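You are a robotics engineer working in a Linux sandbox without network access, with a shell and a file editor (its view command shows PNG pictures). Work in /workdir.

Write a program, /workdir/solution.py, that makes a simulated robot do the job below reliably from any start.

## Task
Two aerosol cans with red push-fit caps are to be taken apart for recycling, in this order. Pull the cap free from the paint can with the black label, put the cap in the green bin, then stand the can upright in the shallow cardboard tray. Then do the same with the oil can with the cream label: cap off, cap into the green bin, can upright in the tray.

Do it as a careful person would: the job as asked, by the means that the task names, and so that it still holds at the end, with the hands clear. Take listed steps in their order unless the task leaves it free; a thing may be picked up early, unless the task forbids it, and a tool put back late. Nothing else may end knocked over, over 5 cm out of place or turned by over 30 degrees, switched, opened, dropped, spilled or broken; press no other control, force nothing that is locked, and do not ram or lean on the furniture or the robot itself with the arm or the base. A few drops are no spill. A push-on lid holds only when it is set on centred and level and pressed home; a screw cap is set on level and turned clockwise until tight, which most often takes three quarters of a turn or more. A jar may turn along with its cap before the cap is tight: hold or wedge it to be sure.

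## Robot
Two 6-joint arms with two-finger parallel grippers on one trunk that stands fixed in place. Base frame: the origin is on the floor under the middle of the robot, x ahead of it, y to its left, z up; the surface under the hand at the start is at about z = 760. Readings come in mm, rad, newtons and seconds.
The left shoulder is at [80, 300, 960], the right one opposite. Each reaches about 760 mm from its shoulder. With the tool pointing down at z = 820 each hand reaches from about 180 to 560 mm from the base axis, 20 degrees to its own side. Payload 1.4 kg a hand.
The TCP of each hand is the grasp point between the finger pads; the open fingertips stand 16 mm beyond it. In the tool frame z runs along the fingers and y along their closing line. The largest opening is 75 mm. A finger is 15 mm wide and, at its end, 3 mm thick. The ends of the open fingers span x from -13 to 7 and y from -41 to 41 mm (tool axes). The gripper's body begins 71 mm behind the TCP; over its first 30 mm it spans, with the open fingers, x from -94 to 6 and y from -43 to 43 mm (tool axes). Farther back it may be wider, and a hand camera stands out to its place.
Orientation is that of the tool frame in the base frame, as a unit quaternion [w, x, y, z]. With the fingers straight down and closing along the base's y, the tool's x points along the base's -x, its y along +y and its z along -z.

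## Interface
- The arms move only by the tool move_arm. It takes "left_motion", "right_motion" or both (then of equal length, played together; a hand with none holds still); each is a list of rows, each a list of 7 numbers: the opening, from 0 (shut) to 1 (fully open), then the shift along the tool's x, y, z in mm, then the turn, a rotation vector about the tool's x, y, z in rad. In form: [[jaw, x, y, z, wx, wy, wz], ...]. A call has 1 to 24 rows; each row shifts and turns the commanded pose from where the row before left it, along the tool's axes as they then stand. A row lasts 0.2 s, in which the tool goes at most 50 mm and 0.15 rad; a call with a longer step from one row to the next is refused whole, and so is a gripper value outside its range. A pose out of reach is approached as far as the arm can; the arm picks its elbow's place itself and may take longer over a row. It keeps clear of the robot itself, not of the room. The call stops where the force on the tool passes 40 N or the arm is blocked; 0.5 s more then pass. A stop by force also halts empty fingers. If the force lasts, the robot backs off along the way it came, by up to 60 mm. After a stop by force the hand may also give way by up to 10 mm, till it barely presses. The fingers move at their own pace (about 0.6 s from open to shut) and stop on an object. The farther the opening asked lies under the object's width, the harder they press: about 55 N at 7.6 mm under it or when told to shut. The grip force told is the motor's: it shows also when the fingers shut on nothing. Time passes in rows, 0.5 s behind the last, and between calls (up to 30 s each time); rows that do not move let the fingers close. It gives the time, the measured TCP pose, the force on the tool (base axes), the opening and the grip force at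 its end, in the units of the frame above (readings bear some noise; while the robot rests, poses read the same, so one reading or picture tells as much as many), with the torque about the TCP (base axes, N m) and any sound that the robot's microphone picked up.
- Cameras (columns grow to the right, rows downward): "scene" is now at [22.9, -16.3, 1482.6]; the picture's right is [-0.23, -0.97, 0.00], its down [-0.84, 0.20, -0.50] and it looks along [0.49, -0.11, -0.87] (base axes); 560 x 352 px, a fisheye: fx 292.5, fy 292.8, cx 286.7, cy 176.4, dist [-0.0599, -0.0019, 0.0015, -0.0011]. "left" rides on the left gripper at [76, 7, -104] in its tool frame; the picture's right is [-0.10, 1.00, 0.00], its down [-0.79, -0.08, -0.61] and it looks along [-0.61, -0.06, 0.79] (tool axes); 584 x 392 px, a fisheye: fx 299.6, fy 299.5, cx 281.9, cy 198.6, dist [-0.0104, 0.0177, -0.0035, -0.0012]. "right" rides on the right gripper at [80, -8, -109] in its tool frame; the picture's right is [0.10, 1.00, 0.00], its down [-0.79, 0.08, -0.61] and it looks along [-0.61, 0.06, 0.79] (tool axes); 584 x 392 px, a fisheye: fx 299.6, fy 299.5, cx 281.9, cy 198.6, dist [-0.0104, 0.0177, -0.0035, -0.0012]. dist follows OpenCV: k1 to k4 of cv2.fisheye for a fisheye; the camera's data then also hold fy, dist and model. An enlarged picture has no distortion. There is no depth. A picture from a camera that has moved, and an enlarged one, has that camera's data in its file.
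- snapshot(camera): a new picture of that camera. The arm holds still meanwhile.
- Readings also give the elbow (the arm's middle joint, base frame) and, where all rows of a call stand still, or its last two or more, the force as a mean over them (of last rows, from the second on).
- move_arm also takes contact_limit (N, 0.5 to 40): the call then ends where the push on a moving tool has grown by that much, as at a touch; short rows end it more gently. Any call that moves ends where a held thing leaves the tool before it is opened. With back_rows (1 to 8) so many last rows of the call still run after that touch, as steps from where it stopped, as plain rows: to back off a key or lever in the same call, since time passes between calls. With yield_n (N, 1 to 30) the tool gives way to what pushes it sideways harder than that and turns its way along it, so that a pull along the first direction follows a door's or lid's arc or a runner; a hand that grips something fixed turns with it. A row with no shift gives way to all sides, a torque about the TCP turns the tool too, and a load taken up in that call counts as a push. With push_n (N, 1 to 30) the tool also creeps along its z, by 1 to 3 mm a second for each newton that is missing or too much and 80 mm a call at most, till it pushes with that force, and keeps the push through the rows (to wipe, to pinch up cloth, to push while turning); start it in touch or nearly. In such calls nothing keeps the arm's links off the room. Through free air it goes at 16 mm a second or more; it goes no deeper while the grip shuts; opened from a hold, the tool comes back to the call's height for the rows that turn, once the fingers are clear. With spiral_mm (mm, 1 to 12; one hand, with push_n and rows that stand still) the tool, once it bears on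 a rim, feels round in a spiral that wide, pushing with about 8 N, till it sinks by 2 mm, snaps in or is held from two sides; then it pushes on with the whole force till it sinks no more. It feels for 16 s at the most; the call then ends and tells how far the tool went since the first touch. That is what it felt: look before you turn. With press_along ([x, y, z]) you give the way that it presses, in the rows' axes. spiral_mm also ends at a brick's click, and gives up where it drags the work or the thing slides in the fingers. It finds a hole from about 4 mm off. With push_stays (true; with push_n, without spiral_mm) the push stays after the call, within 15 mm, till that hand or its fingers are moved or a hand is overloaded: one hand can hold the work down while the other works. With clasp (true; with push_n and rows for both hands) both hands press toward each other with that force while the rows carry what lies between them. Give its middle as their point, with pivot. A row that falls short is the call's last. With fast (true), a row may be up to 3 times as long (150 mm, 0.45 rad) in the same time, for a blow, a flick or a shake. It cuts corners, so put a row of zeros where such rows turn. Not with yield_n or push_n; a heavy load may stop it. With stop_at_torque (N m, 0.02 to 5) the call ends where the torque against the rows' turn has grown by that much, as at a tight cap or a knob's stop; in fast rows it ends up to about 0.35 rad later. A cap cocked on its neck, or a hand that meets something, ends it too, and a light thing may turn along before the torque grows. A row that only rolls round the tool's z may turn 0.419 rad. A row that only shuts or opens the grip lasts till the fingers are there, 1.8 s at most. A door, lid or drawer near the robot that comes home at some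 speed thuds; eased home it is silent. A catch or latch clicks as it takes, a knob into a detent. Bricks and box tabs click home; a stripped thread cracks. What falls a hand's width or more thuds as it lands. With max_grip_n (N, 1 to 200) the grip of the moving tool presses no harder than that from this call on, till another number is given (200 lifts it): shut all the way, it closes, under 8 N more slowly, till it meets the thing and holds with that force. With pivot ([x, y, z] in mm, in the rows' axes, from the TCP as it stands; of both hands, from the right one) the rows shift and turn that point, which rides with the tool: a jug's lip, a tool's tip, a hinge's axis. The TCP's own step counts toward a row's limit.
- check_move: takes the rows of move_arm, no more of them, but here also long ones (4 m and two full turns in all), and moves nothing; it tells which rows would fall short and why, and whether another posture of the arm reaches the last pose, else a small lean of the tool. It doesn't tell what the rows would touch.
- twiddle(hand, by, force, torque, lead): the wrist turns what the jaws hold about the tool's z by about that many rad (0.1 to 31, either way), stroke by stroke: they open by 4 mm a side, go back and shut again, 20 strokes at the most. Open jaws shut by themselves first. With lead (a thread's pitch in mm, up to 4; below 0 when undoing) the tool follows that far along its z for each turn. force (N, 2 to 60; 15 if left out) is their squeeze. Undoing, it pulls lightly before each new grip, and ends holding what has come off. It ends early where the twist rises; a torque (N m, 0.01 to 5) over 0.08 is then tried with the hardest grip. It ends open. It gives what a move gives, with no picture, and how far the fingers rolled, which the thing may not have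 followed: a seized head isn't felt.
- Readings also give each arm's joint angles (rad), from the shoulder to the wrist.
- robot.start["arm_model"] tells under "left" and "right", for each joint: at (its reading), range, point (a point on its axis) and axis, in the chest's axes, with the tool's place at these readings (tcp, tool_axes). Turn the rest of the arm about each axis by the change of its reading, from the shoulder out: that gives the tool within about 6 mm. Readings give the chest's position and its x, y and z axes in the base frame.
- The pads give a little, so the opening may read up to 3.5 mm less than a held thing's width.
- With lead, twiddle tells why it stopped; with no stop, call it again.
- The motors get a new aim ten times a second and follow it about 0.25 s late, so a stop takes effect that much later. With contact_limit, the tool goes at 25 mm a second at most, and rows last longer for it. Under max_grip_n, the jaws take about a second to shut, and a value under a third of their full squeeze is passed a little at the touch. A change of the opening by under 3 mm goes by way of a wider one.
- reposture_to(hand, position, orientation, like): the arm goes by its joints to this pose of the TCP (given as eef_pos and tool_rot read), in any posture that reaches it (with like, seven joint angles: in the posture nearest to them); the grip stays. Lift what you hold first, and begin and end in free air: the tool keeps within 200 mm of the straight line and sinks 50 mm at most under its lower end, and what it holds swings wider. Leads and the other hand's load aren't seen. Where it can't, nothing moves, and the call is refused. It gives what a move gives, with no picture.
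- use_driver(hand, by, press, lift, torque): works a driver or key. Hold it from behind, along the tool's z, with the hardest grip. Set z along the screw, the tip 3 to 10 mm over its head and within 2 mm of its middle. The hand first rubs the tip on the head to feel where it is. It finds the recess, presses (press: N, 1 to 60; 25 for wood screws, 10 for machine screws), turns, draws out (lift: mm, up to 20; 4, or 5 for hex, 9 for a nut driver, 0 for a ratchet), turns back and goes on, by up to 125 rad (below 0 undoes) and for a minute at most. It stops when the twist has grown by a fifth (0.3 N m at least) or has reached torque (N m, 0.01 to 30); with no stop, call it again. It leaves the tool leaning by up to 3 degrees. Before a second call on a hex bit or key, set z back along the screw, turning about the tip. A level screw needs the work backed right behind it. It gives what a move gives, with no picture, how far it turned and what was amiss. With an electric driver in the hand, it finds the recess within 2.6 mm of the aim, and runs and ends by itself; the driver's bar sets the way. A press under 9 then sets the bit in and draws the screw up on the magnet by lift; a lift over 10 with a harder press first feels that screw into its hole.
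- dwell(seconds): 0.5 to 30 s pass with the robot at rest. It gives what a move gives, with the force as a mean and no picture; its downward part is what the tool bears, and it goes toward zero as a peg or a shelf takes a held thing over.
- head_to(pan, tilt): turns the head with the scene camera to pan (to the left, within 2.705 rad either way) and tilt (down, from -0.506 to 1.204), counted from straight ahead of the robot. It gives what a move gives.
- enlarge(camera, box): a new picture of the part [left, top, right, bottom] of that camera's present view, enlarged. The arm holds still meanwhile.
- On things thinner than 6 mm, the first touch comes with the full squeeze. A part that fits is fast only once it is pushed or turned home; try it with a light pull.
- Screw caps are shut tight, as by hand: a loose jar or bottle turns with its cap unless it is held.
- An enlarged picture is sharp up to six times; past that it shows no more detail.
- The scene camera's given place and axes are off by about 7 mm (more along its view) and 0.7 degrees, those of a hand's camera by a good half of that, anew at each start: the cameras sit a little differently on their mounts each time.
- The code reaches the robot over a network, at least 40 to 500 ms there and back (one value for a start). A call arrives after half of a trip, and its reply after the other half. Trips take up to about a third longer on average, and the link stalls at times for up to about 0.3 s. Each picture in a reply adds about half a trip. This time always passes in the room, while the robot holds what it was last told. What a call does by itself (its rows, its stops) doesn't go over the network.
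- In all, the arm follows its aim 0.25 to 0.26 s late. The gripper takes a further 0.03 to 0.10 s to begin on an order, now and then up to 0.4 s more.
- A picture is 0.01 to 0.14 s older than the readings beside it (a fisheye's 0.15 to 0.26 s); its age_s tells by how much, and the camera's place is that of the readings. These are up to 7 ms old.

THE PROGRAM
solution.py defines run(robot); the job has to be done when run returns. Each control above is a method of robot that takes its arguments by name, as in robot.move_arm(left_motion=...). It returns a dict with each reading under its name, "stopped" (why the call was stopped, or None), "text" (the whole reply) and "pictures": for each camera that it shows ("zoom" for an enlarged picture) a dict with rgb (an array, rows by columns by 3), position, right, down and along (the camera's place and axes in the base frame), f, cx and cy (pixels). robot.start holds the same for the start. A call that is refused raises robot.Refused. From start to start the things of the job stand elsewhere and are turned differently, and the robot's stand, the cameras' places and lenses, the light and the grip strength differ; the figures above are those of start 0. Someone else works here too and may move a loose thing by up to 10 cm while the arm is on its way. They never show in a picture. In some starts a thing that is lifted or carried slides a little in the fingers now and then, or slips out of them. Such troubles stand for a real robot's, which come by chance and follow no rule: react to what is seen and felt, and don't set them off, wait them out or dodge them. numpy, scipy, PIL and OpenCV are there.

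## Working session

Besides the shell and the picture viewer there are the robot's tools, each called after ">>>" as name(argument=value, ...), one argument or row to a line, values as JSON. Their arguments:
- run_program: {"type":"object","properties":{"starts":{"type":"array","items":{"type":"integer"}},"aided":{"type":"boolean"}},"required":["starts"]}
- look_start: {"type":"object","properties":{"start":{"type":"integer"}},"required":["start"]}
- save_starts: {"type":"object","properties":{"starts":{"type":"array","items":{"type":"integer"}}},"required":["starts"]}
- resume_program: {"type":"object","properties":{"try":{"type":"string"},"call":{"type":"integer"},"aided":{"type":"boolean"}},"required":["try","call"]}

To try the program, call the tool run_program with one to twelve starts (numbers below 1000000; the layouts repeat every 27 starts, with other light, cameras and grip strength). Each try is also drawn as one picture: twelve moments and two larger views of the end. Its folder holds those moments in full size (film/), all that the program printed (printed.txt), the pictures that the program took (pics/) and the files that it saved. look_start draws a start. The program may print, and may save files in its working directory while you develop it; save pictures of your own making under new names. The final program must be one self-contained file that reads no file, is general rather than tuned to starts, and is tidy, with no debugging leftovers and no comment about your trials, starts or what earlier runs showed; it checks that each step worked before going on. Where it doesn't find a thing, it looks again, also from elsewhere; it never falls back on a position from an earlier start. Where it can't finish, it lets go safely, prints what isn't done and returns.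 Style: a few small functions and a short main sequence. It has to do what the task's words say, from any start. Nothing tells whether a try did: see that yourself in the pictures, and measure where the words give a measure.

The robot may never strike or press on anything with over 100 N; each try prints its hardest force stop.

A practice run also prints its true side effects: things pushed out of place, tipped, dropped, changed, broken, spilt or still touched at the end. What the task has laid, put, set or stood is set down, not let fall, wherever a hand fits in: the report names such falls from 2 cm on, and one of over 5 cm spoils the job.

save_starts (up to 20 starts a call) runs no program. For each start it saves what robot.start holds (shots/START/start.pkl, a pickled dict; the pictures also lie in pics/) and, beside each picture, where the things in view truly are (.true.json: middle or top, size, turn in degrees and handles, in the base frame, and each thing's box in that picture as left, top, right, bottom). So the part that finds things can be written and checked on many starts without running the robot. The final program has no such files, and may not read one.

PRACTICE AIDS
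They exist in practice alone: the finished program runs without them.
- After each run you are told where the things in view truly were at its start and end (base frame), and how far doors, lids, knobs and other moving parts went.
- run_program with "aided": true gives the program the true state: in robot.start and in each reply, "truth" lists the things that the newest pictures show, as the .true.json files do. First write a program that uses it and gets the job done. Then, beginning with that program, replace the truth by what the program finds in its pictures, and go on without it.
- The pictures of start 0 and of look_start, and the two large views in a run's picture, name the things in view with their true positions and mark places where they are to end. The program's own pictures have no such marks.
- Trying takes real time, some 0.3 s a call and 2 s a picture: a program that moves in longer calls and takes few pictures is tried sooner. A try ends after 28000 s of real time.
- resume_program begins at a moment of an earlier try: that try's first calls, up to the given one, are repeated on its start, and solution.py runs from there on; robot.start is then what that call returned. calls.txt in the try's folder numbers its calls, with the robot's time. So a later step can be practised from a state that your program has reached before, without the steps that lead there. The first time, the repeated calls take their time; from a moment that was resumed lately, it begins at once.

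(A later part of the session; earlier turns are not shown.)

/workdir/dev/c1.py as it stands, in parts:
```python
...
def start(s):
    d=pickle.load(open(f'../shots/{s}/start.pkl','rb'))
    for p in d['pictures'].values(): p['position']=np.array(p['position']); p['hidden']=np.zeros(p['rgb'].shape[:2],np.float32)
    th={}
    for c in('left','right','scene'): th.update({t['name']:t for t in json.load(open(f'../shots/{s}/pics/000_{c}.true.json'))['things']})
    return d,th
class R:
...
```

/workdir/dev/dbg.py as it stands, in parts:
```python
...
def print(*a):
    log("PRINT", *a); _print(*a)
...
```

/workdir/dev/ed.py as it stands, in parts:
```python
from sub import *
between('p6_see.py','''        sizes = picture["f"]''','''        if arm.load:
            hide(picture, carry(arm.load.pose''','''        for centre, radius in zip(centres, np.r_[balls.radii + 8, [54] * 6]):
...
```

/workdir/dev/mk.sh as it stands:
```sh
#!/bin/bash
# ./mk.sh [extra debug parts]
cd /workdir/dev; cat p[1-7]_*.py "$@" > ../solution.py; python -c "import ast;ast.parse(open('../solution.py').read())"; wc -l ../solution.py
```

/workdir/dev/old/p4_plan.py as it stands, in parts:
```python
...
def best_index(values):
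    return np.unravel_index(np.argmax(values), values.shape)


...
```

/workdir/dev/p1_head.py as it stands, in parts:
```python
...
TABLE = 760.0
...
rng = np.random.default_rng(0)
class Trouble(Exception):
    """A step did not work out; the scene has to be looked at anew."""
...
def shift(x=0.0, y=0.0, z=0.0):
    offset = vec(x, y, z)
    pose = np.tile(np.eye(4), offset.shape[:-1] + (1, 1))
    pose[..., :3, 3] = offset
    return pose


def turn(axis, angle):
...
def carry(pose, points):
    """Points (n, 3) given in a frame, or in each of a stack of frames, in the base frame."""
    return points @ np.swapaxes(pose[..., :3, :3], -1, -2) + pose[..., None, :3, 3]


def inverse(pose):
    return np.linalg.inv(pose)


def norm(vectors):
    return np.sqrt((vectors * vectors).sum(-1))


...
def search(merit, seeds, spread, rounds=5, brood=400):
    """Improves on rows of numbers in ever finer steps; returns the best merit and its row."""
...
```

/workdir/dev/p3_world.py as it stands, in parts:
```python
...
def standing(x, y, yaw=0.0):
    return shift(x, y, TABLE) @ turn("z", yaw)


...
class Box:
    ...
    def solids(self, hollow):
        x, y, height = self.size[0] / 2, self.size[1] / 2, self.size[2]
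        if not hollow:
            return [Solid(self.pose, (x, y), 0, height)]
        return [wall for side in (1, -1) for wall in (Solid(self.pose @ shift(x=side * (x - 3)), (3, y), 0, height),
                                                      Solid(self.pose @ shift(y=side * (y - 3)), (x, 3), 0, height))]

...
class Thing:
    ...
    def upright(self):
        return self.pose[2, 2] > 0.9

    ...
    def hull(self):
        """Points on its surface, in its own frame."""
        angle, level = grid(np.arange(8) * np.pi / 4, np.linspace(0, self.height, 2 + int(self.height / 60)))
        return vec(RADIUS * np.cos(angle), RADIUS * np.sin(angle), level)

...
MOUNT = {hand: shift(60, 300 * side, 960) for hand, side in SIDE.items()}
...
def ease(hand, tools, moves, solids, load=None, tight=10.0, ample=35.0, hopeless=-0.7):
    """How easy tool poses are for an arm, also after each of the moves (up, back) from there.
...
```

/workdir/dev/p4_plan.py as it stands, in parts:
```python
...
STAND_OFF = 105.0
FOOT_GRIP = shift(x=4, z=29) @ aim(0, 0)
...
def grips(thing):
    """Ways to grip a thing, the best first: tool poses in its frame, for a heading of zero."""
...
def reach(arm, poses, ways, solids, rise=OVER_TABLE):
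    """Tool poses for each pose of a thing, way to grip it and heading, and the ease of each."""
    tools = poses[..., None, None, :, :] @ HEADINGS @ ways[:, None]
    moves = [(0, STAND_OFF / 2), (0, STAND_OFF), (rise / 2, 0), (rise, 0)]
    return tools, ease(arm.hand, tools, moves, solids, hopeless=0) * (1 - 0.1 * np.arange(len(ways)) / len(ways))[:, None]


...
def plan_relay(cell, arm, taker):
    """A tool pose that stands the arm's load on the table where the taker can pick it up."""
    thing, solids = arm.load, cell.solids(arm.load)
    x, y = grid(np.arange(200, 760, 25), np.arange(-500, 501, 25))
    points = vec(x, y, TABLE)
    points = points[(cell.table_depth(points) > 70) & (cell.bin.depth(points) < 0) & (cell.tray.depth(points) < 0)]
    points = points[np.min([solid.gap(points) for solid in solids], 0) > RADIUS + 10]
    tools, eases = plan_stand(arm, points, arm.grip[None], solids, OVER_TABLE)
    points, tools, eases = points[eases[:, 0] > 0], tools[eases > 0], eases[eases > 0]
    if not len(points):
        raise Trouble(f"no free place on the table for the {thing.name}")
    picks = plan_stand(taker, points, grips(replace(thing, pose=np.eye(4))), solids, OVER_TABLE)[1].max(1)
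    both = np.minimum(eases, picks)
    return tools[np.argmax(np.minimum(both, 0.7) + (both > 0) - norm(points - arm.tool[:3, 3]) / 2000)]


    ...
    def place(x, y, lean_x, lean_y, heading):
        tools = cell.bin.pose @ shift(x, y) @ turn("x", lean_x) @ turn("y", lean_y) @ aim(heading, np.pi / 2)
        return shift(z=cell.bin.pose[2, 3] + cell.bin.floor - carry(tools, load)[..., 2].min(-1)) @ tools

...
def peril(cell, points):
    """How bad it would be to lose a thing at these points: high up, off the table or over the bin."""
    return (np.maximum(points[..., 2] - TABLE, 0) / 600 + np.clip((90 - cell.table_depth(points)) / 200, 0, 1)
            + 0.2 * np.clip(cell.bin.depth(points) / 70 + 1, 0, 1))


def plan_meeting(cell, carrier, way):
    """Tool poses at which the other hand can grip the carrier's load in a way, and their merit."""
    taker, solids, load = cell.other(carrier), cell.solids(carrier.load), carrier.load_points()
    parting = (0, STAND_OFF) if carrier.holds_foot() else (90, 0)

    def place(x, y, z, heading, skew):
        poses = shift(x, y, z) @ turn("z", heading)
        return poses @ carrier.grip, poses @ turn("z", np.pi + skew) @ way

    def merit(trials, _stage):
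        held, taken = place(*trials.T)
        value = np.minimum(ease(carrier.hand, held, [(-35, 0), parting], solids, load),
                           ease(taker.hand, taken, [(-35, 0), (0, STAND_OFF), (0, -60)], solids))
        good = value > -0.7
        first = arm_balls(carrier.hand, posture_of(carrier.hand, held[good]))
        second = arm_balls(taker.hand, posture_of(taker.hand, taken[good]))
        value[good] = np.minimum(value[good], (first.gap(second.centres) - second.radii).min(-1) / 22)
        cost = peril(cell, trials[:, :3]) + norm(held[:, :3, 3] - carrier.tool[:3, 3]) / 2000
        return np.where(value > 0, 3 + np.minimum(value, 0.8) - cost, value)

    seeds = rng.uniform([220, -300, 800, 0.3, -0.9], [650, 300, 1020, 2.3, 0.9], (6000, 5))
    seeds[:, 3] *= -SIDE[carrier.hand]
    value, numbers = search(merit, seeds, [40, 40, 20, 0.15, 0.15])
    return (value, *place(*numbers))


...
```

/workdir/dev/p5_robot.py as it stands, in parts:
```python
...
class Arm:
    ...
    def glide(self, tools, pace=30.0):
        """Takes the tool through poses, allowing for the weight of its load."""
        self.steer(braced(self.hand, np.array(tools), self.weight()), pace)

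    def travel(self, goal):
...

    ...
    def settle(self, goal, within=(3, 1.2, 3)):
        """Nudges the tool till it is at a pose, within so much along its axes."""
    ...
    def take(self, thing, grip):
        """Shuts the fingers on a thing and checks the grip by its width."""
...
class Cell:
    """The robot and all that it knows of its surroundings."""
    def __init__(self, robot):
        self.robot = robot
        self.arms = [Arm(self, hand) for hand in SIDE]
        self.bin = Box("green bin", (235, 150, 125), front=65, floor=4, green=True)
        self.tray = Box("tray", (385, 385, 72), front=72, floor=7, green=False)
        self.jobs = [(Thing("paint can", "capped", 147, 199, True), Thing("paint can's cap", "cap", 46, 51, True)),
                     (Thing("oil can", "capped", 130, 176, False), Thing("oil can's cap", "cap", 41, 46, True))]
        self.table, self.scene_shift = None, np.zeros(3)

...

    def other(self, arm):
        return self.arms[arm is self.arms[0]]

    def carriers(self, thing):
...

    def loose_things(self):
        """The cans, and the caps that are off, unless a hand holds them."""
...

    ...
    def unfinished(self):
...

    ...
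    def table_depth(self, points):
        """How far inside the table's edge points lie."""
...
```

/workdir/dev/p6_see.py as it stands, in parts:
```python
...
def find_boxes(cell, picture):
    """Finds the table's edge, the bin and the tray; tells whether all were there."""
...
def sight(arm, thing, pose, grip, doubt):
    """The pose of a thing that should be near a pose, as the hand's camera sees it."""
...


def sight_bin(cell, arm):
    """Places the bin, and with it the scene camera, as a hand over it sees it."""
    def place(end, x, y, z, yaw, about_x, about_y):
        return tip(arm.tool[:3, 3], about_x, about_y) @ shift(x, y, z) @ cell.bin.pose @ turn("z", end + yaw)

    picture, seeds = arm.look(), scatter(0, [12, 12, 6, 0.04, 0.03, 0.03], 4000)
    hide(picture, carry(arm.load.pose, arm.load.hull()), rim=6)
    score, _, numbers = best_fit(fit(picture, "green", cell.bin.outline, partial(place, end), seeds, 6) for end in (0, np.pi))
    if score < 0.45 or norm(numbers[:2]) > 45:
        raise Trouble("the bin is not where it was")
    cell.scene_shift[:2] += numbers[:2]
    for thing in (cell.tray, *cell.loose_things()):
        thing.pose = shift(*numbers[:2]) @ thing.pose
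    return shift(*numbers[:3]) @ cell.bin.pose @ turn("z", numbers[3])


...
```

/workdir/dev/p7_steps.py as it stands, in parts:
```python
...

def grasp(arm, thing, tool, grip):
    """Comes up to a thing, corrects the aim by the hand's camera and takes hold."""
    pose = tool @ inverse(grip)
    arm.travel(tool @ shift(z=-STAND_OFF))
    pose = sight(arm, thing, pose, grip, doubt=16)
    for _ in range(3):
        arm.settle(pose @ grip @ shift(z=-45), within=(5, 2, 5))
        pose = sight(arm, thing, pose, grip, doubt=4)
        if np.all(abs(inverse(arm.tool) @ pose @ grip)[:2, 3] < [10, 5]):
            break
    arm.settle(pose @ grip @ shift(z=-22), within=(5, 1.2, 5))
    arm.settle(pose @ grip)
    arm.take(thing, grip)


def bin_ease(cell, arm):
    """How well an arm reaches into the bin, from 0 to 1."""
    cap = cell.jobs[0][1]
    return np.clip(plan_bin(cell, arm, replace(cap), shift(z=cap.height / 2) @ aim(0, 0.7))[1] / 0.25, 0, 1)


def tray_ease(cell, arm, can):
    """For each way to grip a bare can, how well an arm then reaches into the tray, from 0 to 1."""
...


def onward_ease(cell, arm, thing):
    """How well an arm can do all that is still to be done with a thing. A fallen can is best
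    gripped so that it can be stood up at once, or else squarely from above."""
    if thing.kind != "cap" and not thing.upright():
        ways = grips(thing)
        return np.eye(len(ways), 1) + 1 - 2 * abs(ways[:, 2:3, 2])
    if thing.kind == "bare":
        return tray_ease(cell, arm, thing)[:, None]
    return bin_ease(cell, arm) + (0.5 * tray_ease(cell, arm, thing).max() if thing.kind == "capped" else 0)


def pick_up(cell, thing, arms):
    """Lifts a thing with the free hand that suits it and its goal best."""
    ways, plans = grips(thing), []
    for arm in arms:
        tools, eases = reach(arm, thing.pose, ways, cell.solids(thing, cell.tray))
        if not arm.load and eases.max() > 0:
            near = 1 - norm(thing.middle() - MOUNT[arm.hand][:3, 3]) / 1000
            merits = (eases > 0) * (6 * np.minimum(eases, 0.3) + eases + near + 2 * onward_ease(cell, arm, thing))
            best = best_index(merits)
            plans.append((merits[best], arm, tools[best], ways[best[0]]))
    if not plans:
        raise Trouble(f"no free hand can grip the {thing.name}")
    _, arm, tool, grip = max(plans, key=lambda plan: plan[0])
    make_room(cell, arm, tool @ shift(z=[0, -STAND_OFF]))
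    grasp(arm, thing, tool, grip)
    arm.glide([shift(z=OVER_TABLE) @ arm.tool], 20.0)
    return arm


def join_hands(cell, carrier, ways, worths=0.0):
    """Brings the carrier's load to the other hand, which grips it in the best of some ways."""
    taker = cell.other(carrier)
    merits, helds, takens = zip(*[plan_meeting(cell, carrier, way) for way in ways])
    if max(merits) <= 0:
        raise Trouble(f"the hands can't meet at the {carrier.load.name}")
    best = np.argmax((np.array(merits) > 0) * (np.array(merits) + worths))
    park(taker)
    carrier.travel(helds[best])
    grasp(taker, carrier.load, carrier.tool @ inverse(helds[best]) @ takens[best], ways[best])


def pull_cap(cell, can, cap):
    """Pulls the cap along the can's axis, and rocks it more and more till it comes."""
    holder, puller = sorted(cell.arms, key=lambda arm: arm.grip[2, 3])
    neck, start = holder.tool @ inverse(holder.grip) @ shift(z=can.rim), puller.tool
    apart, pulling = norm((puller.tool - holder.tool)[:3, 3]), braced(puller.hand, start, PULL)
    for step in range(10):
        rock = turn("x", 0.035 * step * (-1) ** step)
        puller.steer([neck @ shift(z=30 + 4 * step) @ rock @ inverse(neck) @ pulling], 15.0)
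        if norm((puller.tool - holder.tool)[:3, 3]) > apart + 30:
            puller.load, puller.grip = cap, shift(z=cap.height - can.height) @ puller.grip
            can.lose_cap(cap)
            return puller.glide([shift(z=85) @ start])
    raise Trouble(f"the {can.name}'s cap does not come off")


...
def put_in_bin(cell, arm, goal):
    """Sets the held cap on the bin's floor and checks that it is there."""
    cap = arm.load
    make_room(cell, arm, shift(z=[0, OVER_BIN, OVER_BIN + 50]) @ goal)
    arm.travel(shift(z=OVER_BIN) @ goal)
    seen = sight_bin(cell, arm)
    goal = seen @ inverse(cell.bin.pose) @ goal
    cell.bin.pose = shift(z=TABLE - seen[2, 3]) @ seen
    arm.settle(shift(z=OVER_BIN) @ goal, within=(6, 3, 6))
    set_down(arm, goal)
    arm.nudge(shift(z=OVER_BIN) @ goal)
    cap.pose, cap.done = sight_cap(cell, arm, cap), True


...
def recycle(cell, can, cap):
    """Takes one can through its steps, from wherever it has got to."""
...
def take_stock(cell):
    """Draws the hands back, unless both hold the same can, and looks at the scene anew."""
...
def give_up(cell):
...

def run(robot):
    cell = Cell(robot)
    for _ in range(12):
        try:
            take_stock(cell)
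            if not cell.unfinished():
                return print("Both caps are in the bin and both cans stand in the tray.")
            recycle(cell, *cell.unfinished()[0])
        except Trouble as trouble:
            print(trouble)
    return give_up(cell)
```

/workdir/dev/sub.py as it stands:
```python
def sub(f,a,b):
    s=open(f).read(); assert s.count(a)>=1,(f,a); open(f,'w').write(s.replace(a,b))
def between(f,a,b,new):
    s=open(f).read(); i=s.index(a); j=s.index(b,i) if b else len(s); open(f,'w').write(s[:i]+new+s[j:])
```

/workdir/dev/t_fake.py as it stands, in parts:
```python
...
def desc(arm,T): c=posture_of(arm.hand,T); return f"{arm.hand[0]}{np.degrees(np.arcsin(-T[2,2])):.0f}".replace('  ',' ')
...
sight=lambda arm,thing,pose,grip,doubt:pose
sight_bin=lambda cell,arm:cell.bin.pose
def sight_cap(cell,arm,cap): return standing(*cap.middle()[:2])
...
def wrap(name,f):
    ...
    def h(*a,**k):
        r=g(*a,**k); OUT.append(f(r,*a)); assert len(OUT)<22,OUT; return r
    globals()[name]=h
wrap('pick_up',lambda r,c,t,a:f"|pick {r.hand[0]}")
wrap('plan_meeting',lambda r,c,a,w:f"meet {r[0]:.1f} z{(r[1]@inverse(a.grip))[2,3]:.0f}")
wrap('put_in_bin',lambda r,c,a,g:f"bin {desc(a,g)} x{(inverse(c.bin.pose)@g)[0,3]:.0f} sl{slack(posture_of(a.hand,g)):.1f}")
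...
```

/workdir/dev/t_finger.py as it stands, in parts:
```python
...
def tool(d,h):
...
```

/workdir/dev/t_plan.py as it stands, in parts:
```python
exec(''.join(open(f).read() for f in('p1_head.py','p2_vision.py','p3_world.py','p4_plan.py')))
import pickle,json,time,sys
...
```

```bash
cd /workdir/dev; python - <<'E'
from sub import *
between('p7_steps.py','def grasp(','def bin_ease','''def grasp(arm, thing, tool, grip):
    """Comes up to a thing, corrects the aim by the hand's camera and takes hold."""
    arm.travel(tool @ shift(z=-STAND_OFF))
    pose = sight(arm, thing, tool @ inverse(grip), grip, doubt=16)
    drift = (pose @ grip - tool)[:2, 3] * (not arm.cell.carriers(thing))
    if norm(drift) > 38 + 4 * arm.cell.setbacks:
        raise Trouble(f"the {thing.name} has been moved")
    for _ in range(3):
        arm.settle(pose @ grip @ shift(z=-45), within=(5, 2, 5))
        pose = sight(arm, thing, pose, grip, doubt=4)
        if np.all(abs(inverse(arm.tool) @ pose @ grip)[:2, 3] < [10, 5]):
            break
    arm.settle(pose @ grip @ shift(z=-22), within=(5, 1.2, 5))
    arm.settle(pose @ grip)
    if norm((pose @ grip - arm.tool)[:3, 3]) > 13:
        arm.cell.recentre(drift)
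        raise Trouble(f"the {arm.hand} hand can't get to the {thing.name}")
    arm.take(thing, grip)


''')
sub('p5_robot.py','self.table, self.scene_shift = None, np.zeros(3)','self.table, self.scene_shift, self.setbacks = None, np.zeros(3), 0')
sub('p5_robot.py','''    def other(self, arm):''','''    def recentre(self, offset):
        """Moves the scene camera, and all that it has found, to agree with a hand's camera."""
        self.scene_shift[:2] += offset
        for thing in (self.bin, self.tray, *self.loose_things()):
            thing.pose = shift(*offset) @ thing.pose

    def other(self, arm):''')
sub('p6_see.py','''    if score < 0.45 or norm(numbers[:2]) > 45:
        raise Trouble("the bin is not where it was")
    cell.scene_shift[:2] += numbers[:2]
    for thing in (cell.tray, *cell.loose_things()):
        thing.pose = shift(*numbers[:2]) @ thing.pose
    return shift(*numbers[:3]) @ cell.bin.pose @ turn("z", numbers[3])''','''    if score < 0.45 or norm(numbers[:2]) > 38 + 4 * cell.setbacks:
        raise Trouble("the bin is not where it was")
    seen = shift(*numbers[:3]) @ cell.bin.pose @ turn("z", numbers[3])
    moved = seen @ inverse(cell.bin.pose)
    cell.recentre(numbers[:2])
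    cell.bin.pose = shift(z=-numbers[2]) @ seen
    return moved''')
sub('p6_see.py','''    """Places the bin, and with it the scene camera, as a hand over it sees it."""''','''    """Places the bin as a hand over it sees it; returns the move from where it seemed to be."""''')
sub('p7_steps.py','''    seen = sight_bin(cell, arm)
    goal = seen @ inverse(cell.bin.pose) @ goal
    cell.bin.pose = shift(z=TABLE - seen[2, 3]) @ seen
''','''    goal = sight_bin(cell, arm) @ goal
''')
sub('t_fake.py','sight_bin=lambda cell,arm:cell.bin.pose','sight_bin=lambda cell,arm:np.eye(4)')
sub('p7_steps.py','''            best = best_index(merits)
''','''            best = best_index(merits * rng.uniform(1, 1 + 0.03 * cell.setbacks, merits.shape))
''')
sub('p7_steps.py','''    """Lifts a thing with the free hand that suits it and its goal best."""''','''    """Lifts a thing with the free hand that suits it and its goal best. After setbacks the
    choice of the grip varies, so as not to repeat what failed."""''')
between('p7_steps.py','def run(robot):',None,'''def run(robot):
    cell = Cell(robot)
    for _ in range(12):
        try:
            take_stock(cell)
            if not cell.unfinished():
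                return print("Both caps are in the bin and both cans stand in the tray.")
            recycle(cell, *cell.unfinished()[0])
        except Trouble as trouble:
            print(trouble)
            cell.setbacks += 1
    return give_up(cell)
''')
sub('p4_plan.py','''    return tools[np.argmax(np.minimum(both, 0.7) + (both > 0) - norm(points - arm.tool[:3, 3]) / 2000)]''','''    stretch = np.max([norm(points - mount[:3, 3]) for mount in MOUNT.values()], 0)
    return tools[np.argmax(np.minimum(both, 0.7) + (both > 0) - (stretch + norm(points - arm.tool[:3, 3]) / 2) / 1000)]''')
sub('p4_plan.py','''        value = np.minimum(ease(carrier.hand, held, [(-35, 0), parting], solids, load),
                           ease(taker.hand, taken, [(-35, 0), (0, STAND_OFF), (0, -60)], solids))''','''        value = np.minimum(ease(carrier.hand, held, [(-35, 0), parting], solids, load, ample=45),
                           ease(taker.hand, taken, [(-35, 0), (0, STAND_OFF), (0, -60)], solids, ample=45))''')
E
./mk.sh;  export OMP_NUM_THREADS=1 OPENBLAS_NUM_THREADS=1; (python t_fake.py 1 2 6 7 > f1.txt & python t_fake.py 14 16 0 21 > f2.txt; wait); cat f1.txt f2.txt
```

```text
1389 ../solution.py
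1 18s rows 424 worst 0.14 yaw 270 |pick r meet -0.1 z883 !the hands can't meet at the paint can meet -0.0 z883 !the hands can't meet at the paint can meet -0.0 z884 !the hands can't meet at the paint can meet -0.1 z883 !the hands can't meet at the paint can meet -0.1 z883 !the hands can't meet at the paint can meet -0.1 z883 !the hands can't meet at the paint can meet -0.0 z885 !the hands can't meet at the paint can meet -0.0 z886 !the hands can't meet at the paint can meet 2.6 z888 bin r65 x55 sl1.3 meet 3.1 z964 meet 3.1 z961 LOOP
2 30s rows 1180 worst 0.34 yaw 270 |pick r meet 2.8 z944 bin r64 x-54 sl3.1 meet 3.2 z961 meet 3.2 z957 meet 3.4 z943 meet 3.4 z967 stand r25 sl1.6 in86 |pick l meet 3.3 z916 bin l65 x42 sl1.5 meet 3.1 z1001 meet 3.0 z1006 meet 3.1 z1004 meet 3.3 z980 stand l15 sl2.1 in-280 |pick r RELAY stand r15 sl0.9 in66 !ok
6 32s rows 1168 worst 0.36 yaw 272 |pick r meet 2.8 z932 bin r64 x56 sl2.6 meet 3.2 z955 meet 3.1 z958 meet 3.4 z942 meet 3.5 z942 stand r25 sl1.7 in86 |pick l meet 3.4 z917 bin l64 x-43 sl1.5 meet 3.0 z935 meet 3.1 z931 meet 3.2 z1006 meet 3.2 z1044 stand l25 sl1.8 in-257 |pick r RELAY stand r35 sl1.3 in86 !ok
7 31s rows 980 worst 0.53 yaw 270 |pick l meet 3.5 z913 bin l64 x49 sl3.9 meet 3.5 z913 meet 3.5 z913 meet 3.5 z915 meet 3.5 z918 stand l35 sl1.9 in86 |pick l meet 2.9 z915 bin l71 x-43 sl3.6 meet 3.5 z911 meet 3.5 z911 meet 3.5 z917 meet 3.5 z926 stand l25 sl1.4 in86 !ok
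14 33s rows 1209 worst 0.24 yaw 271 |pick r meet 3.4 z910 bin r56 x55 sl1.2 meet 3.2 z936 meet 3.2 z923 meet 3.2 z926 meet 3.2 z962 stand r25 sl1.5 in106 |pick l meet 2.9 z954 bin l69 x-28 sl3.1 meet 3.4 z956 meet 3.3 z979 meet 3.4 z917 meet 3.5 z925 stand l15 sl2.3 in-283 |pick r RELAY stand r45 sl2.6 in87 !ok
16 31s rows 1182 worst 0.06 yaw 270 |pick l meet 2.9 z936 bin l61 x55 sl1.5 meet 3.5 z949 meet 3.4 z953 meet 3.4 z955 meet 3.5 z949 stand l15 sl2.5 in-203 |pick r RELAY stand r45 sl1.7 in86 |pick l meet 3.2 z949 bin l67 x-30 sl1.7 meet 3.4 z947 meet 3.4 z951 meet 3.4 z955 meet 3.5 z948 stand l15 sl2.3 in-203 |pick r RELAY LOOP
0 28s rows 1037 worst 0.32 yaw 270 |pick r meet 3.1 z923 bin r64 x56 sl1.9 meet 3.1 z961 meet 3.1 z960 meet 3.2 z960 meet 3.2 z967 stand r25 sl1.4 in87 |pick l meet 3.5 z920 bin l69 x-36 sl1.6 meet 3.1 z963 meet 3.0 z934 meet 3.2 z1037 meet 3.2 z969 stand l15 sl0.9 in66 !ok
21 28s rows 966 worst 0.37 yaw 89 |pick l meet 3.4 z943 bin l63 x56 sl3.4 meet 3.5 z923 meet 3.5 z927 meet 3.5 z917 meet 3.5 z919 stand l25 sl1.5 in106 |pick l meet 3.1 z958 bin l70 x-30 sl4.1 meet 3.4 z912 meet 3.4 z934 meet 3.5 z924 meet 3.5 z927 stand l15 sl1.5 in86 !ok
```

```bash
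cd /workdir/dev; python - <<'E'
from sub import *
sub('p4_plan.py','''    def place(x, y, z, heading, skew):
        poses = shift(x, y, z) @ turn("z", heading)
''','''    def place(x, y, z, heading, skew, lean):
        poses = shift(x, y, z) @ turn("z", heading) @ turn("y", 0.25 * np.tanh(lean))
''')
sub('p4_plan.py','''        cost = peril(cell, trials[:, :3]) + norm(held[:, :3, 3] - carrier.tool[:3, 3]) / 2000
''','''        cost = peril(cell, trials[:, :3]) + norm(held[:, :3, 3] - carrier.tool[:3, 3]) / 2000 + 0.15 * trials[:, 5] ** 2
''')
sub('p4_plan.py','''    seeds = rng.uniform([220, -300, 800, 0.3, -0.9], [650, 300, 1020, 2.3, 0.9], (6000, 5))''','''    seeds = rng.uniform([220, -300, 800, 0.3, -0.9, -1], [650, 300, 1020, 2.3, 0.9, 0.5], (8000, 6))''')
sub('p4_plan.py','search(merit, seeds, [40, 40, 20, 0.15, 0.15])','search(merit, seeds, [40, 40, 20, 0.15, 0.15, 0.3], rounds=7)')
sub('p7_steps.py','return puller.glide([shift(z=85) @ start])','return puller.glide([neck @ shift(z=85) @ inverse(neck) @ start])')
sub('t_fake.py','''f"meet {r[0]:.1f} z{(r[1]@inverse(a.grip))[2,3]:.0f}"''','''f"m{r[0]:.1f}/z{(r[1]@inverse(a.grip))[2,3]:.0f}/t{np.degrees(np.arcsin((r[1]@inverse(a.grip))[2,0])):.0f}"''')
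sub('t_fake.py','len(OUT)<22','len(OUT)<32')
sub('t_fake.py','''f"|pick {r.hand[0]}"''','''f"|pick {desc(r,r.tool)}"''')
E
./mk.sh;  export OMP_NUM_THREADS=1 OPENBLAS_NUM_THREADS=1; (python t_fake.py 1 2 6 7 > f1.txt & python t_fake.py 14 16 0 21 > f2.txt; wait); cat f1.txt f2.txt
```

```text
1389 ../solution.py
1 37s rows 1206 worst 0.21 yaw 270 |pick r60 m2.6/z878/t10 bin r67 x54 sl1.4 m3.2/z960/t-1 m3.1/z963/t-5 m3.2/z962/t-1 m3.4/z937/t-8 stand r15 sl1.6 in86 |pick l30 m2.9/z937/t7 bin l68 x-36 sl1.8 m3.1/z972/t-3 m3.0/z961/t-4 m3.1/z960/t-5 m3.2/z1035/t-3 stand l15 sl2.5 in-172 |pick r45 RELAY stand r45 sl2.2 in86 !ok
2 31s rows 1179 worst 0.30 yaw 270 |pick r40 m2.8/z946/t0 bin r64 x53 sl2.9 m3.4/z903/t-6 m3.2/z891/t-10 m3.4/z903/t-5 m3.4/z927/t-3 stand r25 sl1.6 in87 |pick l40 m3.2/z949/t5 bin l69 x-34 sl1.7 m3.1/z995/t-2 m3.1/z923/t-6 m3.1/z1038/t-1 m3.3/z975/t3 stand l15 sl2.1 in-280 |pick r15 RELAY stand r15 sl0.9 in67 !ok
6 32s rows 1171 worst 0.34 yaw 271 |pick r40 m2.8/z958/t6 bin r64 x55 sl2.6 m3.4/z900/t-5 m3.3/z894/t-8 m3.5/z908/t-5 m3.5/z924/t-3 stand r25 sl1.7 in86 |pick l40 m3.4/z911/t3 bin l64 x-44 sl1.4 m3.1/z1032/t-2 m3.2/z913/t2 m3.1/z1032/t-3 m3.2/z966/t-4 stand l45 sl3.1 in-257 |pick r35 RELAY stand r35 sl1.3 in86 !ok
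7 30s rows 973 worst 0.53 yaw 270 |pick l20 m3.5/z910/t3 bin l64 x50 sl4.0 m3.5/z907/t-3 m3.5/z906/t-4 m3.5/z907/t-3 m3.5/z914/t0 stand l25 sl1.7 in106 |pick l50 m3.2/z908/t9 bin l71 x-37 sl3.5 m3.5/z909/t-2 m3.5/z905/t-3 m3.5/z907/t-3 m3.5/z921/t3 stand l25 sl1.5 in106 !ok
14 36s rows 1164 worst 0.35 yaw 271 |pick r50 m3.5/z910/t3 bin r71 x-58 sl1.5 m3.3/z913/t-4 m3.3/z915/t2 m3.3/z947/t-2 m3.3/z941/t-0 stand r35 sl1.8 in87 |pick l40 m3.3/z909/t8 bin l69 x27 sl2.2 m3.4/z955/t-4 m3.4/z921/t-6 m3.5/z924/t-6 m3.5/z930/t-2 stand l25 sl3.3 in-283 |pick r35 RELAY stand r35 sl1.6 in87 !ok
16 35s rows 1277 worst 0.06 yaw 270 |pick l40 m3.4/z905/t7 bin l61 x60 sl1.5 m3.5/z912/t-4 m3.5/z904/t-5 m3.5/z905/t-5 m3.5/z908/t-4 stand l15 sl2.5 in-203 |pick r45 RELAY stand r45 sl1.7 in87 |pick l20 m3.2/z917/t5 bin l67 x-35 sl1.7 m3.5/z899/t-7 m3.4/z920/t-4 m3.5/z915/t-5 m3.5/z929/t-4 stand l35 sl3.7 in-206 |pick r25 RELAY stand r25 sl1.1 in67 !ok
0 30s rows 1024 worst 0.32 yaw 270 |pick r40 m3.2/z919/t1 bin r64 x55 sl1.9 m3.1/z959/t-2 m3.0/z961/t-4 m3.2/z960/t-7 m3.3/z949/t-5 stand r25 sl1.4 in86 |pick l40 m3.4/z924/t-2 bin l69 x-31 sl1.6 m3.2/z959/t-6 m3.0/z958/t3 m3.3/z960/t-5 m3.4/z949/t-5 stand l15 sl0.9 in66 !ok
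21 28s rows 978 worst 0.47 yaw 89 |pick l30 m3.5/z909/t3 bin l64 x55 sl3.5 m3.5/z910/t-1 m3.5/z907/t-4 m3.5/z916/t-1 m3.5/z919/t0 stand l35 sl1.7 in87 |pick l40 m3.3/z907/t4 bin l69 x-29 sl4.2 m3.5/z908/t-4 m3.5/z908/t-3 m3.5/z909/t-4 m3.5/z928/t-0 stand l25 sl1.3 in87 !ok
```

```bash
cd /workdir/dev; cat > c11.py <<'E'
from c1 import *
for s in map(int,sys.argv[1:]):
    d,th=start(s); c=Cell(R(d)); p=d['pictures']['scene']; find_boxes(c,p); t=th['small cardboard tray']; c.tray.pose=standing(*t['centre'][:2],np.radians(t['yaw']))
    for (can,_),n in zip(c.jobs,('spray can','penetrating oil can')): can.pose=standing(*th[n]['centre'][:2])
    for can,cap in c.jobs:
        home=can.pose; ways=grips(can)
        a=max(c.arms,key=lambda a:reach(a,home,ways,c.solids(can,c.tray))[1].max()-norm(home[:3,3]-MOUNT[a.hand][:3,3])/3000)
        E=reach(a,home,ways,c.solids(can,c.tray))[1].max(1); out=f"{s:2d} {can.name[0]} {a.hand[0]}"
        for g,e in zip(ways,E):
            a.load,a.grip=can,g; a.tool=shift(z=50)@home@g
            m=plan_meeting(c,a,FOOT_GRIP); P=m[1]@inverse(g); z=P[:3,3]; lean=np.arctanh(np.clip(np.arcsin(P[2,0])/.25,-.999,.999))
            v=m[0]-3+peril(c,z)+norm(m[1][:3,3]-a.tool[:3,3])/2000+.15*lean**2 if m[0]>0 else m[0]
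            out+=f" | p{np.degrees(np.arcsin(-g[2,2])):.0f} e{e:.2f} v{v:.2f} td{c.table_depth(z):.0f} t{np.degrees(np.arcsin(P[2,0])):.0f}"
        a.load=None; can.pose=standing(2000,0); print(out,flush=True)
E
export OMP_NUM_THREADS=1 OPENBLAS_NUM_THREADS=1; python c11.py 1 7 2 & python c11.py 14 6 20; wait
```

```text
 1 p l | p40 e1.00 v0.80 td-57 t0 | p50 e0.98 v0.80 td-185 t3 | p30 e0.94 v0.79 td67 t11 | p60 e0.40 v0.76 td-135 t10 | p20 e0.90 v0.80 td91 t8
14 p r | p40 e0.97 v0.80 td106 t1 | p50 e0.98 v0.80 td95 t3 | p30 e0.90 v0.80 td122 t2 | p60 e0.94 v0.80 td91 t10 | p20 e0.78 v0.80 td121 t3
 1 o l | p40 e0.80 v0.80 td-165 t1 | p50 e-0.29 v0.80 td-50 t2 | p30 e0.96 v0.78 td81 t11 | p60 e-1.20 v0.80 td-128 t9 | p20 e0.92 v0.77 td185 t10
14 o l | p40 e1.00 v0.80 td88 t9 | p50 e0.96 v0.79 td93 t10 | p30 e0.96 v0.80 td219 t10 | p60 e-0.06 v0.80 td28 t9 | p20 e0.92 v0.80 td214 t6
 7 p l | p40 e-0.07 v0.80 td104 t4 | p50 e-1.09 v0.77 td59 t10 | p30 e0.87 v0.80 td121 t4 | p60 e-2.03 v0.79 td18 t10 | p20 e0.89 v0.80 td134 t3
 6 p r | p40 e1.00 v0.80 td11 t5 | p50 e0.98 v0.80 td-15 t7 | p30 e0.96 v0.80 td9 t1 | p60 e0.94 v0.80 td-32 t8 | p20 e0.92 v0.80 td123 t7
 6 o l | p40 e1.00 v0.80 td91 t1 | p50 e0.98 v0.80 td89 t2 | p30 e0.96 v0.80 td100 t1 | p60 e0.52 v0.80 td56 t12 | p20 e0.92 v0.80 td93 t2
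 7 o l | p40 e0.97 v0.80 td97 t4 | p50 e0.97 v0.79 td87 t7 | p30 e0.87 v0.80 td122 t3 | p60 e0.94 v0.80 td6 t8 | p20 e0.75 v0.80 td114 t2
20 p r | p40 e1.00 v0.80 td90 t4 | p50 e0.98 v0.80 td96 t2 | p30 e0.96 v0.80 td90 t3 | p60 e0.94 v0.76 td86 t11 | p20 e0.86 v0.80 td98 t2
 2 p r | p40 e1.00 v0.80 td-39 t3 | p50 e0.98 v0.80 td-41 t4 | p30 e0.96 v0.78 td80 t9 | p60 e0.94 v0.79 td-47 t10 | p20 e0.92 v0.80 td100 t8
20 o l | p40 e1.00 v0.80 td54 t-0 | p50 e0.98 v0.80 td17 t2 | p30 e0.96 v0.80 td145 t8 | p60 e0.94 v0.80 td10 t7 | p20 e0.90 v0.80 td172 t3
 2 o l | p40 e1.00 v0.80 td90 t4 | p50 e0.98 v0.80 td73 t7 | p30 e0.96 v0.80 td91 t6 | p60 e0.63 v0.76 td-9 t8 | p20 e0.92 v0.80 td91 t-1
```

```bash
cd /workdir/dev; python - <<'E'
from sub import *
between('p4_plan.py','def plan_meeting','    def place(x, y, z, heading, skew, lean)','''def plan_meeting(cell, carrier, can, grip, way):
    """Where a hand should hold a can so gripped for the other to grip it in a way: the merit of
    that place, below zero if there is none, and the tool poses of both."""
    taker, solids, load = cell.other(carrier), cell.solids(can), carry(inverse(grip), can.hull())
    parting = (0, STAND_OFF) if grip is FOOT_GRIP else (90, 0)

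''')
sub('p4_plan.py','return poses @ carrier.grip, poses @ turn("z", np.pi + skew) @ way','return poses @ grip, poses @ turn("z", np.pi + skew) @ way')
sub('p4_plan.py','norm(held[:, :3, 3] - carrier.tool[:3, 3]) / 2000 + 0.15','norm(trials[:, :3] - can.pose[:3, 3]) / 2000 + 0.15')
sub('p7_steps.py','plan_meeting(cell, carrier, way) for way in ways','plan_meeting(cell, carrier, carrier.load, carrier.grip, way) for way in ways')
between('p7_steps.py','def onward_ease','def pick_up','''def onward_ease(cell, arm, thing):
    """For each way to grip a thing, how well an arm can then do what is to be done with it. A
    fallen can is best gripped so that it can be stood up at once, or else squarely from above."""
    ways = grips(thing)
    if thing.kind == "cap":
        return np.full(len(ways), bin_ease(cell, arm))
    if not thing.upright():
        return np.eye(len(ways))[0] + 1 - 2 * abs(ways[:, 2, 2])
    if thing.kind == "bare":
        return tray_ease(cell, arm, thing)
    meetings = np.array([plan_meeting(cell, arm, thing, way, FOOT_GRIP)[0] for way in ways])
    return bin_ease(cell, arm) + 0.5 * tray_ease(cell, arm, thing).max() + 0.6 * np.maximum(meetings, 1.5)


''')
sub('p7_steps.py','2 * onward_ease(cell, arm, thing))','2 * onward_ease(cell, arm, thing)[:, None])')
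sub('t_fake.py','''wrap('plan_meeting',lambda r,c,a,w:f"m{r[0]:.1f}/z{(r[1]@inverse(a.grip))[2,3]:.0f}/t{np.degrees(np.arcsin((r[1]@inverse(a.grip))[2,0])):.0f}")''','''wrap('grasp',lambda r,a,t,tool,g:f"m{a.hand[0]}{np.degrees(np.arcsin(-g[2,2])):.0f}/z{t.pose[2,3]:.0f}/t{np.degrees(np.arccos(t.pose[2,2])):.0f}/td{a.cell.table_depth(t.pose[:3,3]):.0f}" if t.pose[2,3]>800 else '')''')
E
./mk.sh;  export OMP_NUM_THREADS=1 OPENBLAS_NUM_THREADS=1; (python t_fake.py $(seq 0 2 26) > f1.txt & python t_fake.py $(seq 1 2 26) > f2.txt; wait); cat f1.txt f2.txt | sort -n | sed 's/  */ /g; s/ rows [0-9]*//; s/yaw [0-9]*//; s/ sl/\//g; s/ x-*[0-9]*//g'
```

```text
1393 ../solution.py
0 32s worst 0.32  |pick r50 ml-0/z927/t6/td32 bin r66/1.8 mr25/z963/t3/td109 stand r25/1.4 in87 |pick l40 mr-0/z920/t8/td76 bin l69/2.2 ml15/z949/t4/td95 stand l15/0.9 in66 !ok
1 37s worst 0.30  |pick r50 ml-0/z939/t10/td31 bin r66/1.2 mr15/z938/t7/td123 stand r15/1.6 in86 |pick l20 mr-0/z1023/t11/td88 bin l68/1.8 ml15/z1029/t5/td101 stand l15/2.5 in-172 |pick r45 RELAY stand r45/2.2 in86 !ok
2 38s worst 0.37  |pick r20 ml-0/z912/t5/td108 bin r64/2.9 mr25/z906/t6/td111 stand r25/1.6 in87 |pick l40 mr-0/z984/t8/td60 bin l65/1.5 ml15/z994/t2/td94 stand l15/2.1 in-280 |pick r15 RELAY stand r15/0.9 in67 !ok
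3 36s worst 0.08 |pick r40 ml-0/z917/t8/td97 bin r64/4.3 mr35/z946/t3/td98 stand r35/1.6 in87 |pick l40 mr-0/z911/t1/td121 bin l69/1.6 ml15/z947/t4/td286 stand l15/1.4 in66 !ok
4 50s worst 0.41  |pick r40 ml-0/z908/t4/td103 bin r60/1.5 mr25/z935/t4/td93 stand r25/1.7 in66 |pick l40 mr-0/z954/t0/td70 bin l69/4.0 ml35/z908/t6/td160 stand l35/2.0 in66 !ok
5 51s worst 0.02 |pick r40 ml-0/z914/t7/td100 bin r63/4.6 mr35/z907/t4/td98 stand r35/1.8 in86 |pick l40 mr-0/z912/t1/td109 bin l62/1.3 ml15/z909/t2/td182 stand l15/1.0 in66 !ok
6 48s worst 0.33  |pick r30 ml-0/z903/t8/td84 bin r65/2.4 mr25/z904/t4/td97 stand r25/1.7 in86 |pick l50 mr-0/z907/t4/td21 bin l65/1.4 ml15/z960/t4/td102 stand l15/1.9 in-257 |pick r35 RELAY stand r35/1.3 in86 !ok
7 45s worst 0.53  |pick l20 mr-0/z912/t2/td141 bin l65/3.7 ml25/z909/t3/td131 stand l25/1.7 in107 |pick l40 mr-0/z911/t5/td96 bin l69/4.5 ml25/z910/t1/td99 stand l25/1.5 in106 !ok
8 40s worst 0.15  |pick r50 ml-0/z916/t5/td80 bin r65/3.0 mr35/z909/t4/td91 stand r35/1.6 in87 |pick r40 ml-0/z906/t4/td180 bin r69/3.3 mr35/z906/t3/td190 stand r35/1.5 in86 !ok
9 40s worst 0.28  |pick r20 ml-0/z952/t10/td237 bin r65/4.3 mr35/z906/t3/td217 stand r35/1.6 in86 |pick l40 mr-0/z922/t5/td84 bin l62/1.3 ml15/z973/t6/td279 stand l15/1.2 in66 !ok
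10 41s worst 0.21  |pick r40 ml-0/z947/t6/td90 bin r64/2.9 mr45/z950/t4/td91 stand r45/1.8 in86 |pick r40 ml-0/z908/t3/td171 bin r69/2.9 mr25/z910/t3/td179 stand r25/1.6 in86 !ok
11 40s worst 0.35  |pick r40 ml-0/z913/t1/td90 bin r61/1.6 mr25/z943/t5/td252 stand r25/1.4 in87 |pick l30 mr-0/z914/t4/td118 bin l68/4.3 ml25/z909/t3/td160 stand l25/1.8 in66 !ok
12 36s worst 0.41  |pick r40 ml-0/z914/t1/td95 bin r59/1.5 mr15/z983/t4/td282 stand r15/1.0 in67 |pick l40 mr-0/z920/t10/td90 bin l69/3.9 ml35/z906/t3/td159 stand l35/2.7 in67 !ok
13 38s worst 0.03  |pick r40 ml-0/z953/t4/td89 bin r64/3.9 mr15/z920/t3/td141 stand r15/3.0 in66 |pick l40 mr-0/z912/t1/td170 bin l59/1.1 ml15/z925/t2/td93 stand l15/1.0 in66 !ok
14 39s worst 0.41  |pick r40 ml-0/z913/t1/td127 bin r45/1.2 mr45/z914/t0/td210 stand r45/1.7 in86 |pick l20 mr-0/z920/t4/td202 bin l68/3.2 ml25/z912/t3/td207 stand l25/3.3 in-283 |pick r35 RELAY stand r35/1.4 in86 !ok
15 34s worst 0.26  |pick r30 ml-0/z993/t5/td103 bin r64/2.2 mr35/z978/t4/td229 stand r35/1.9 in86 |pick l30 mr-0/z917/t9/td104 bin l68/3.5 ml35/z894/t9/td98 stand l35/1.7 in86 !ok
16 46s worst 0.06  |pick r40 ml-0/z908/t3/td147 bin r58/1.3 mr35/z911/t3/td94 stand r35/1.6 in86 |pick l20 mr-0/z907/t4/td127 bin l62/1.3 ml15/z903/t6/td122 stand l15/2.3 in-203 |pick r45 RELAY stand r45/1.6 in67 !ok
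17 44s worst 0.42  |pick r20 ml-0/z966/t6/td240 bin r64/3.6 mr15/z957/t1/td248 stand r15/1.3 in67 |pick l40 mr-0/z916/t1/td76 bin l68/1.6 ml15/z917/t4/td272 stand l15/1.3 in67 !ok
18 41s worst 0.50  |pick r40 ml-0/z922/t3/td77 bin r64/2.1 mr35/z965/t1/td95 stand r35/1.8 in86 |pick l40 mr-0/z921/t2/td51 bin l69/1.7 ml15/z955/t1/td119 stand l15/1.4 in66 !ok
19 38s worst 0.29  |pick r30 ml-0/z912/t1/td93 bin r63/1.5 mr25/z1032/t5/td102 stand r25/1.3 in67 |pick l20 mr-0/z948/t8/td103 bin l67/1.9 ml35/z937/t8/td93 stand l35/1.6 in67 !ok
20 39s worst 0.39  |pick r40 ml-0/z911/t3/td92 bin r65/1.5 mr15/z998/t2/td204 stand r15/2.2 in66 |pick l40 mr-0/z928/t5/td24 bin l69/2.9 ml15/z927/t1/td144 stand l15/1.2 in66 !ok
21 39s worst 0.47  |pick l30 mr-0/z909/t4/td213 bin l63/3.6 ml25/z909/t2/td199 stand l25/1.5 in106 |pick l40 mr-0/z908/t5/td113 bin l69/4.0 ml15/z930/t2/td131 stand l15/1.5 in86 !ok
22 35s worst 0.18  |pick r40 ml-0/z915/t5/td69 bin r63/2.0 mr35/z1006/t0/td104 stand r35/1.4 in87 |pick l20 mr-0/z911/t7/td164 bin l68/2.2 ml25/z914/t3/td128 stand l25/1.3 in66 !ok
23 43s worst 0.35  |pick r40 ml-0/z987/t7/td89 bin r65/2.0 mr15/z979/t3/td285 stand r15/1.7 in66 |pick l20 mr-0/z922/t5/td168 bin l68/2.5 ml15/z931/t3/td147 stand l15/1.3 in66 !ok
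24 38s worst 0.22  |pick r30 ml-0/z915/t5/td99 bin r63/3.5 mr35/z906/t3/td101 stand r35/1.5 in66 |pick r20 ml-0/z908/t3/td141 bin r68/3.4 mr25/z908/t2/td142 stand r25/3.1 in-229 |pick l15 RELAY stand l15/0.6 in46 !ok
25 35s worst 0.17  |pick r20 ml-0/z923/t10/td129 bin r64/3.0 mr25/z930/t6/td90 stand r25/1.4 in87 |pick l30 mr-0/z998/t6/td84 bin l65/1.5 ml15/z1030/t4/td180 stand l15/1.4 in66 !ok
26 35s worst 0.02  |pick r30 ml-0/z948/t4/td262 bin r64/3.2 mr35/z928/t3/td275 stand r35/1.4 in87 |pick l40 mr-0/z908/t3/td138 bin l61/1.3 ml25/z923/t2/td253 stand l25/1.8 in87 !ok
```

```bash
cd /workdir/dev; ./mk.sh dbg.py; ls ../runs | tail -4; grep -n "def plan_meeting" -A4 p4_plan.py | head; grep -c "first can done" ../solution.py
```

```text
1475 ../solution.py
024_start26
025_start1
025_start18
025_start20
114:def plan_meeting(cell, carrier, can, grip, way):
115-    """Where a hand should hold a can so gripped for the other to grip it in a way: the merit of
116-    that place, below zero if there is none, and the tool poses of both."""
117-    taker, solids, load = cell.other(carrier), cell.solids(can), carry(inverse(grip), can.hull())
118-    parting = (0, STAND_OFF) if grip is FOOT_GRIP else (90, 0)
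0
```

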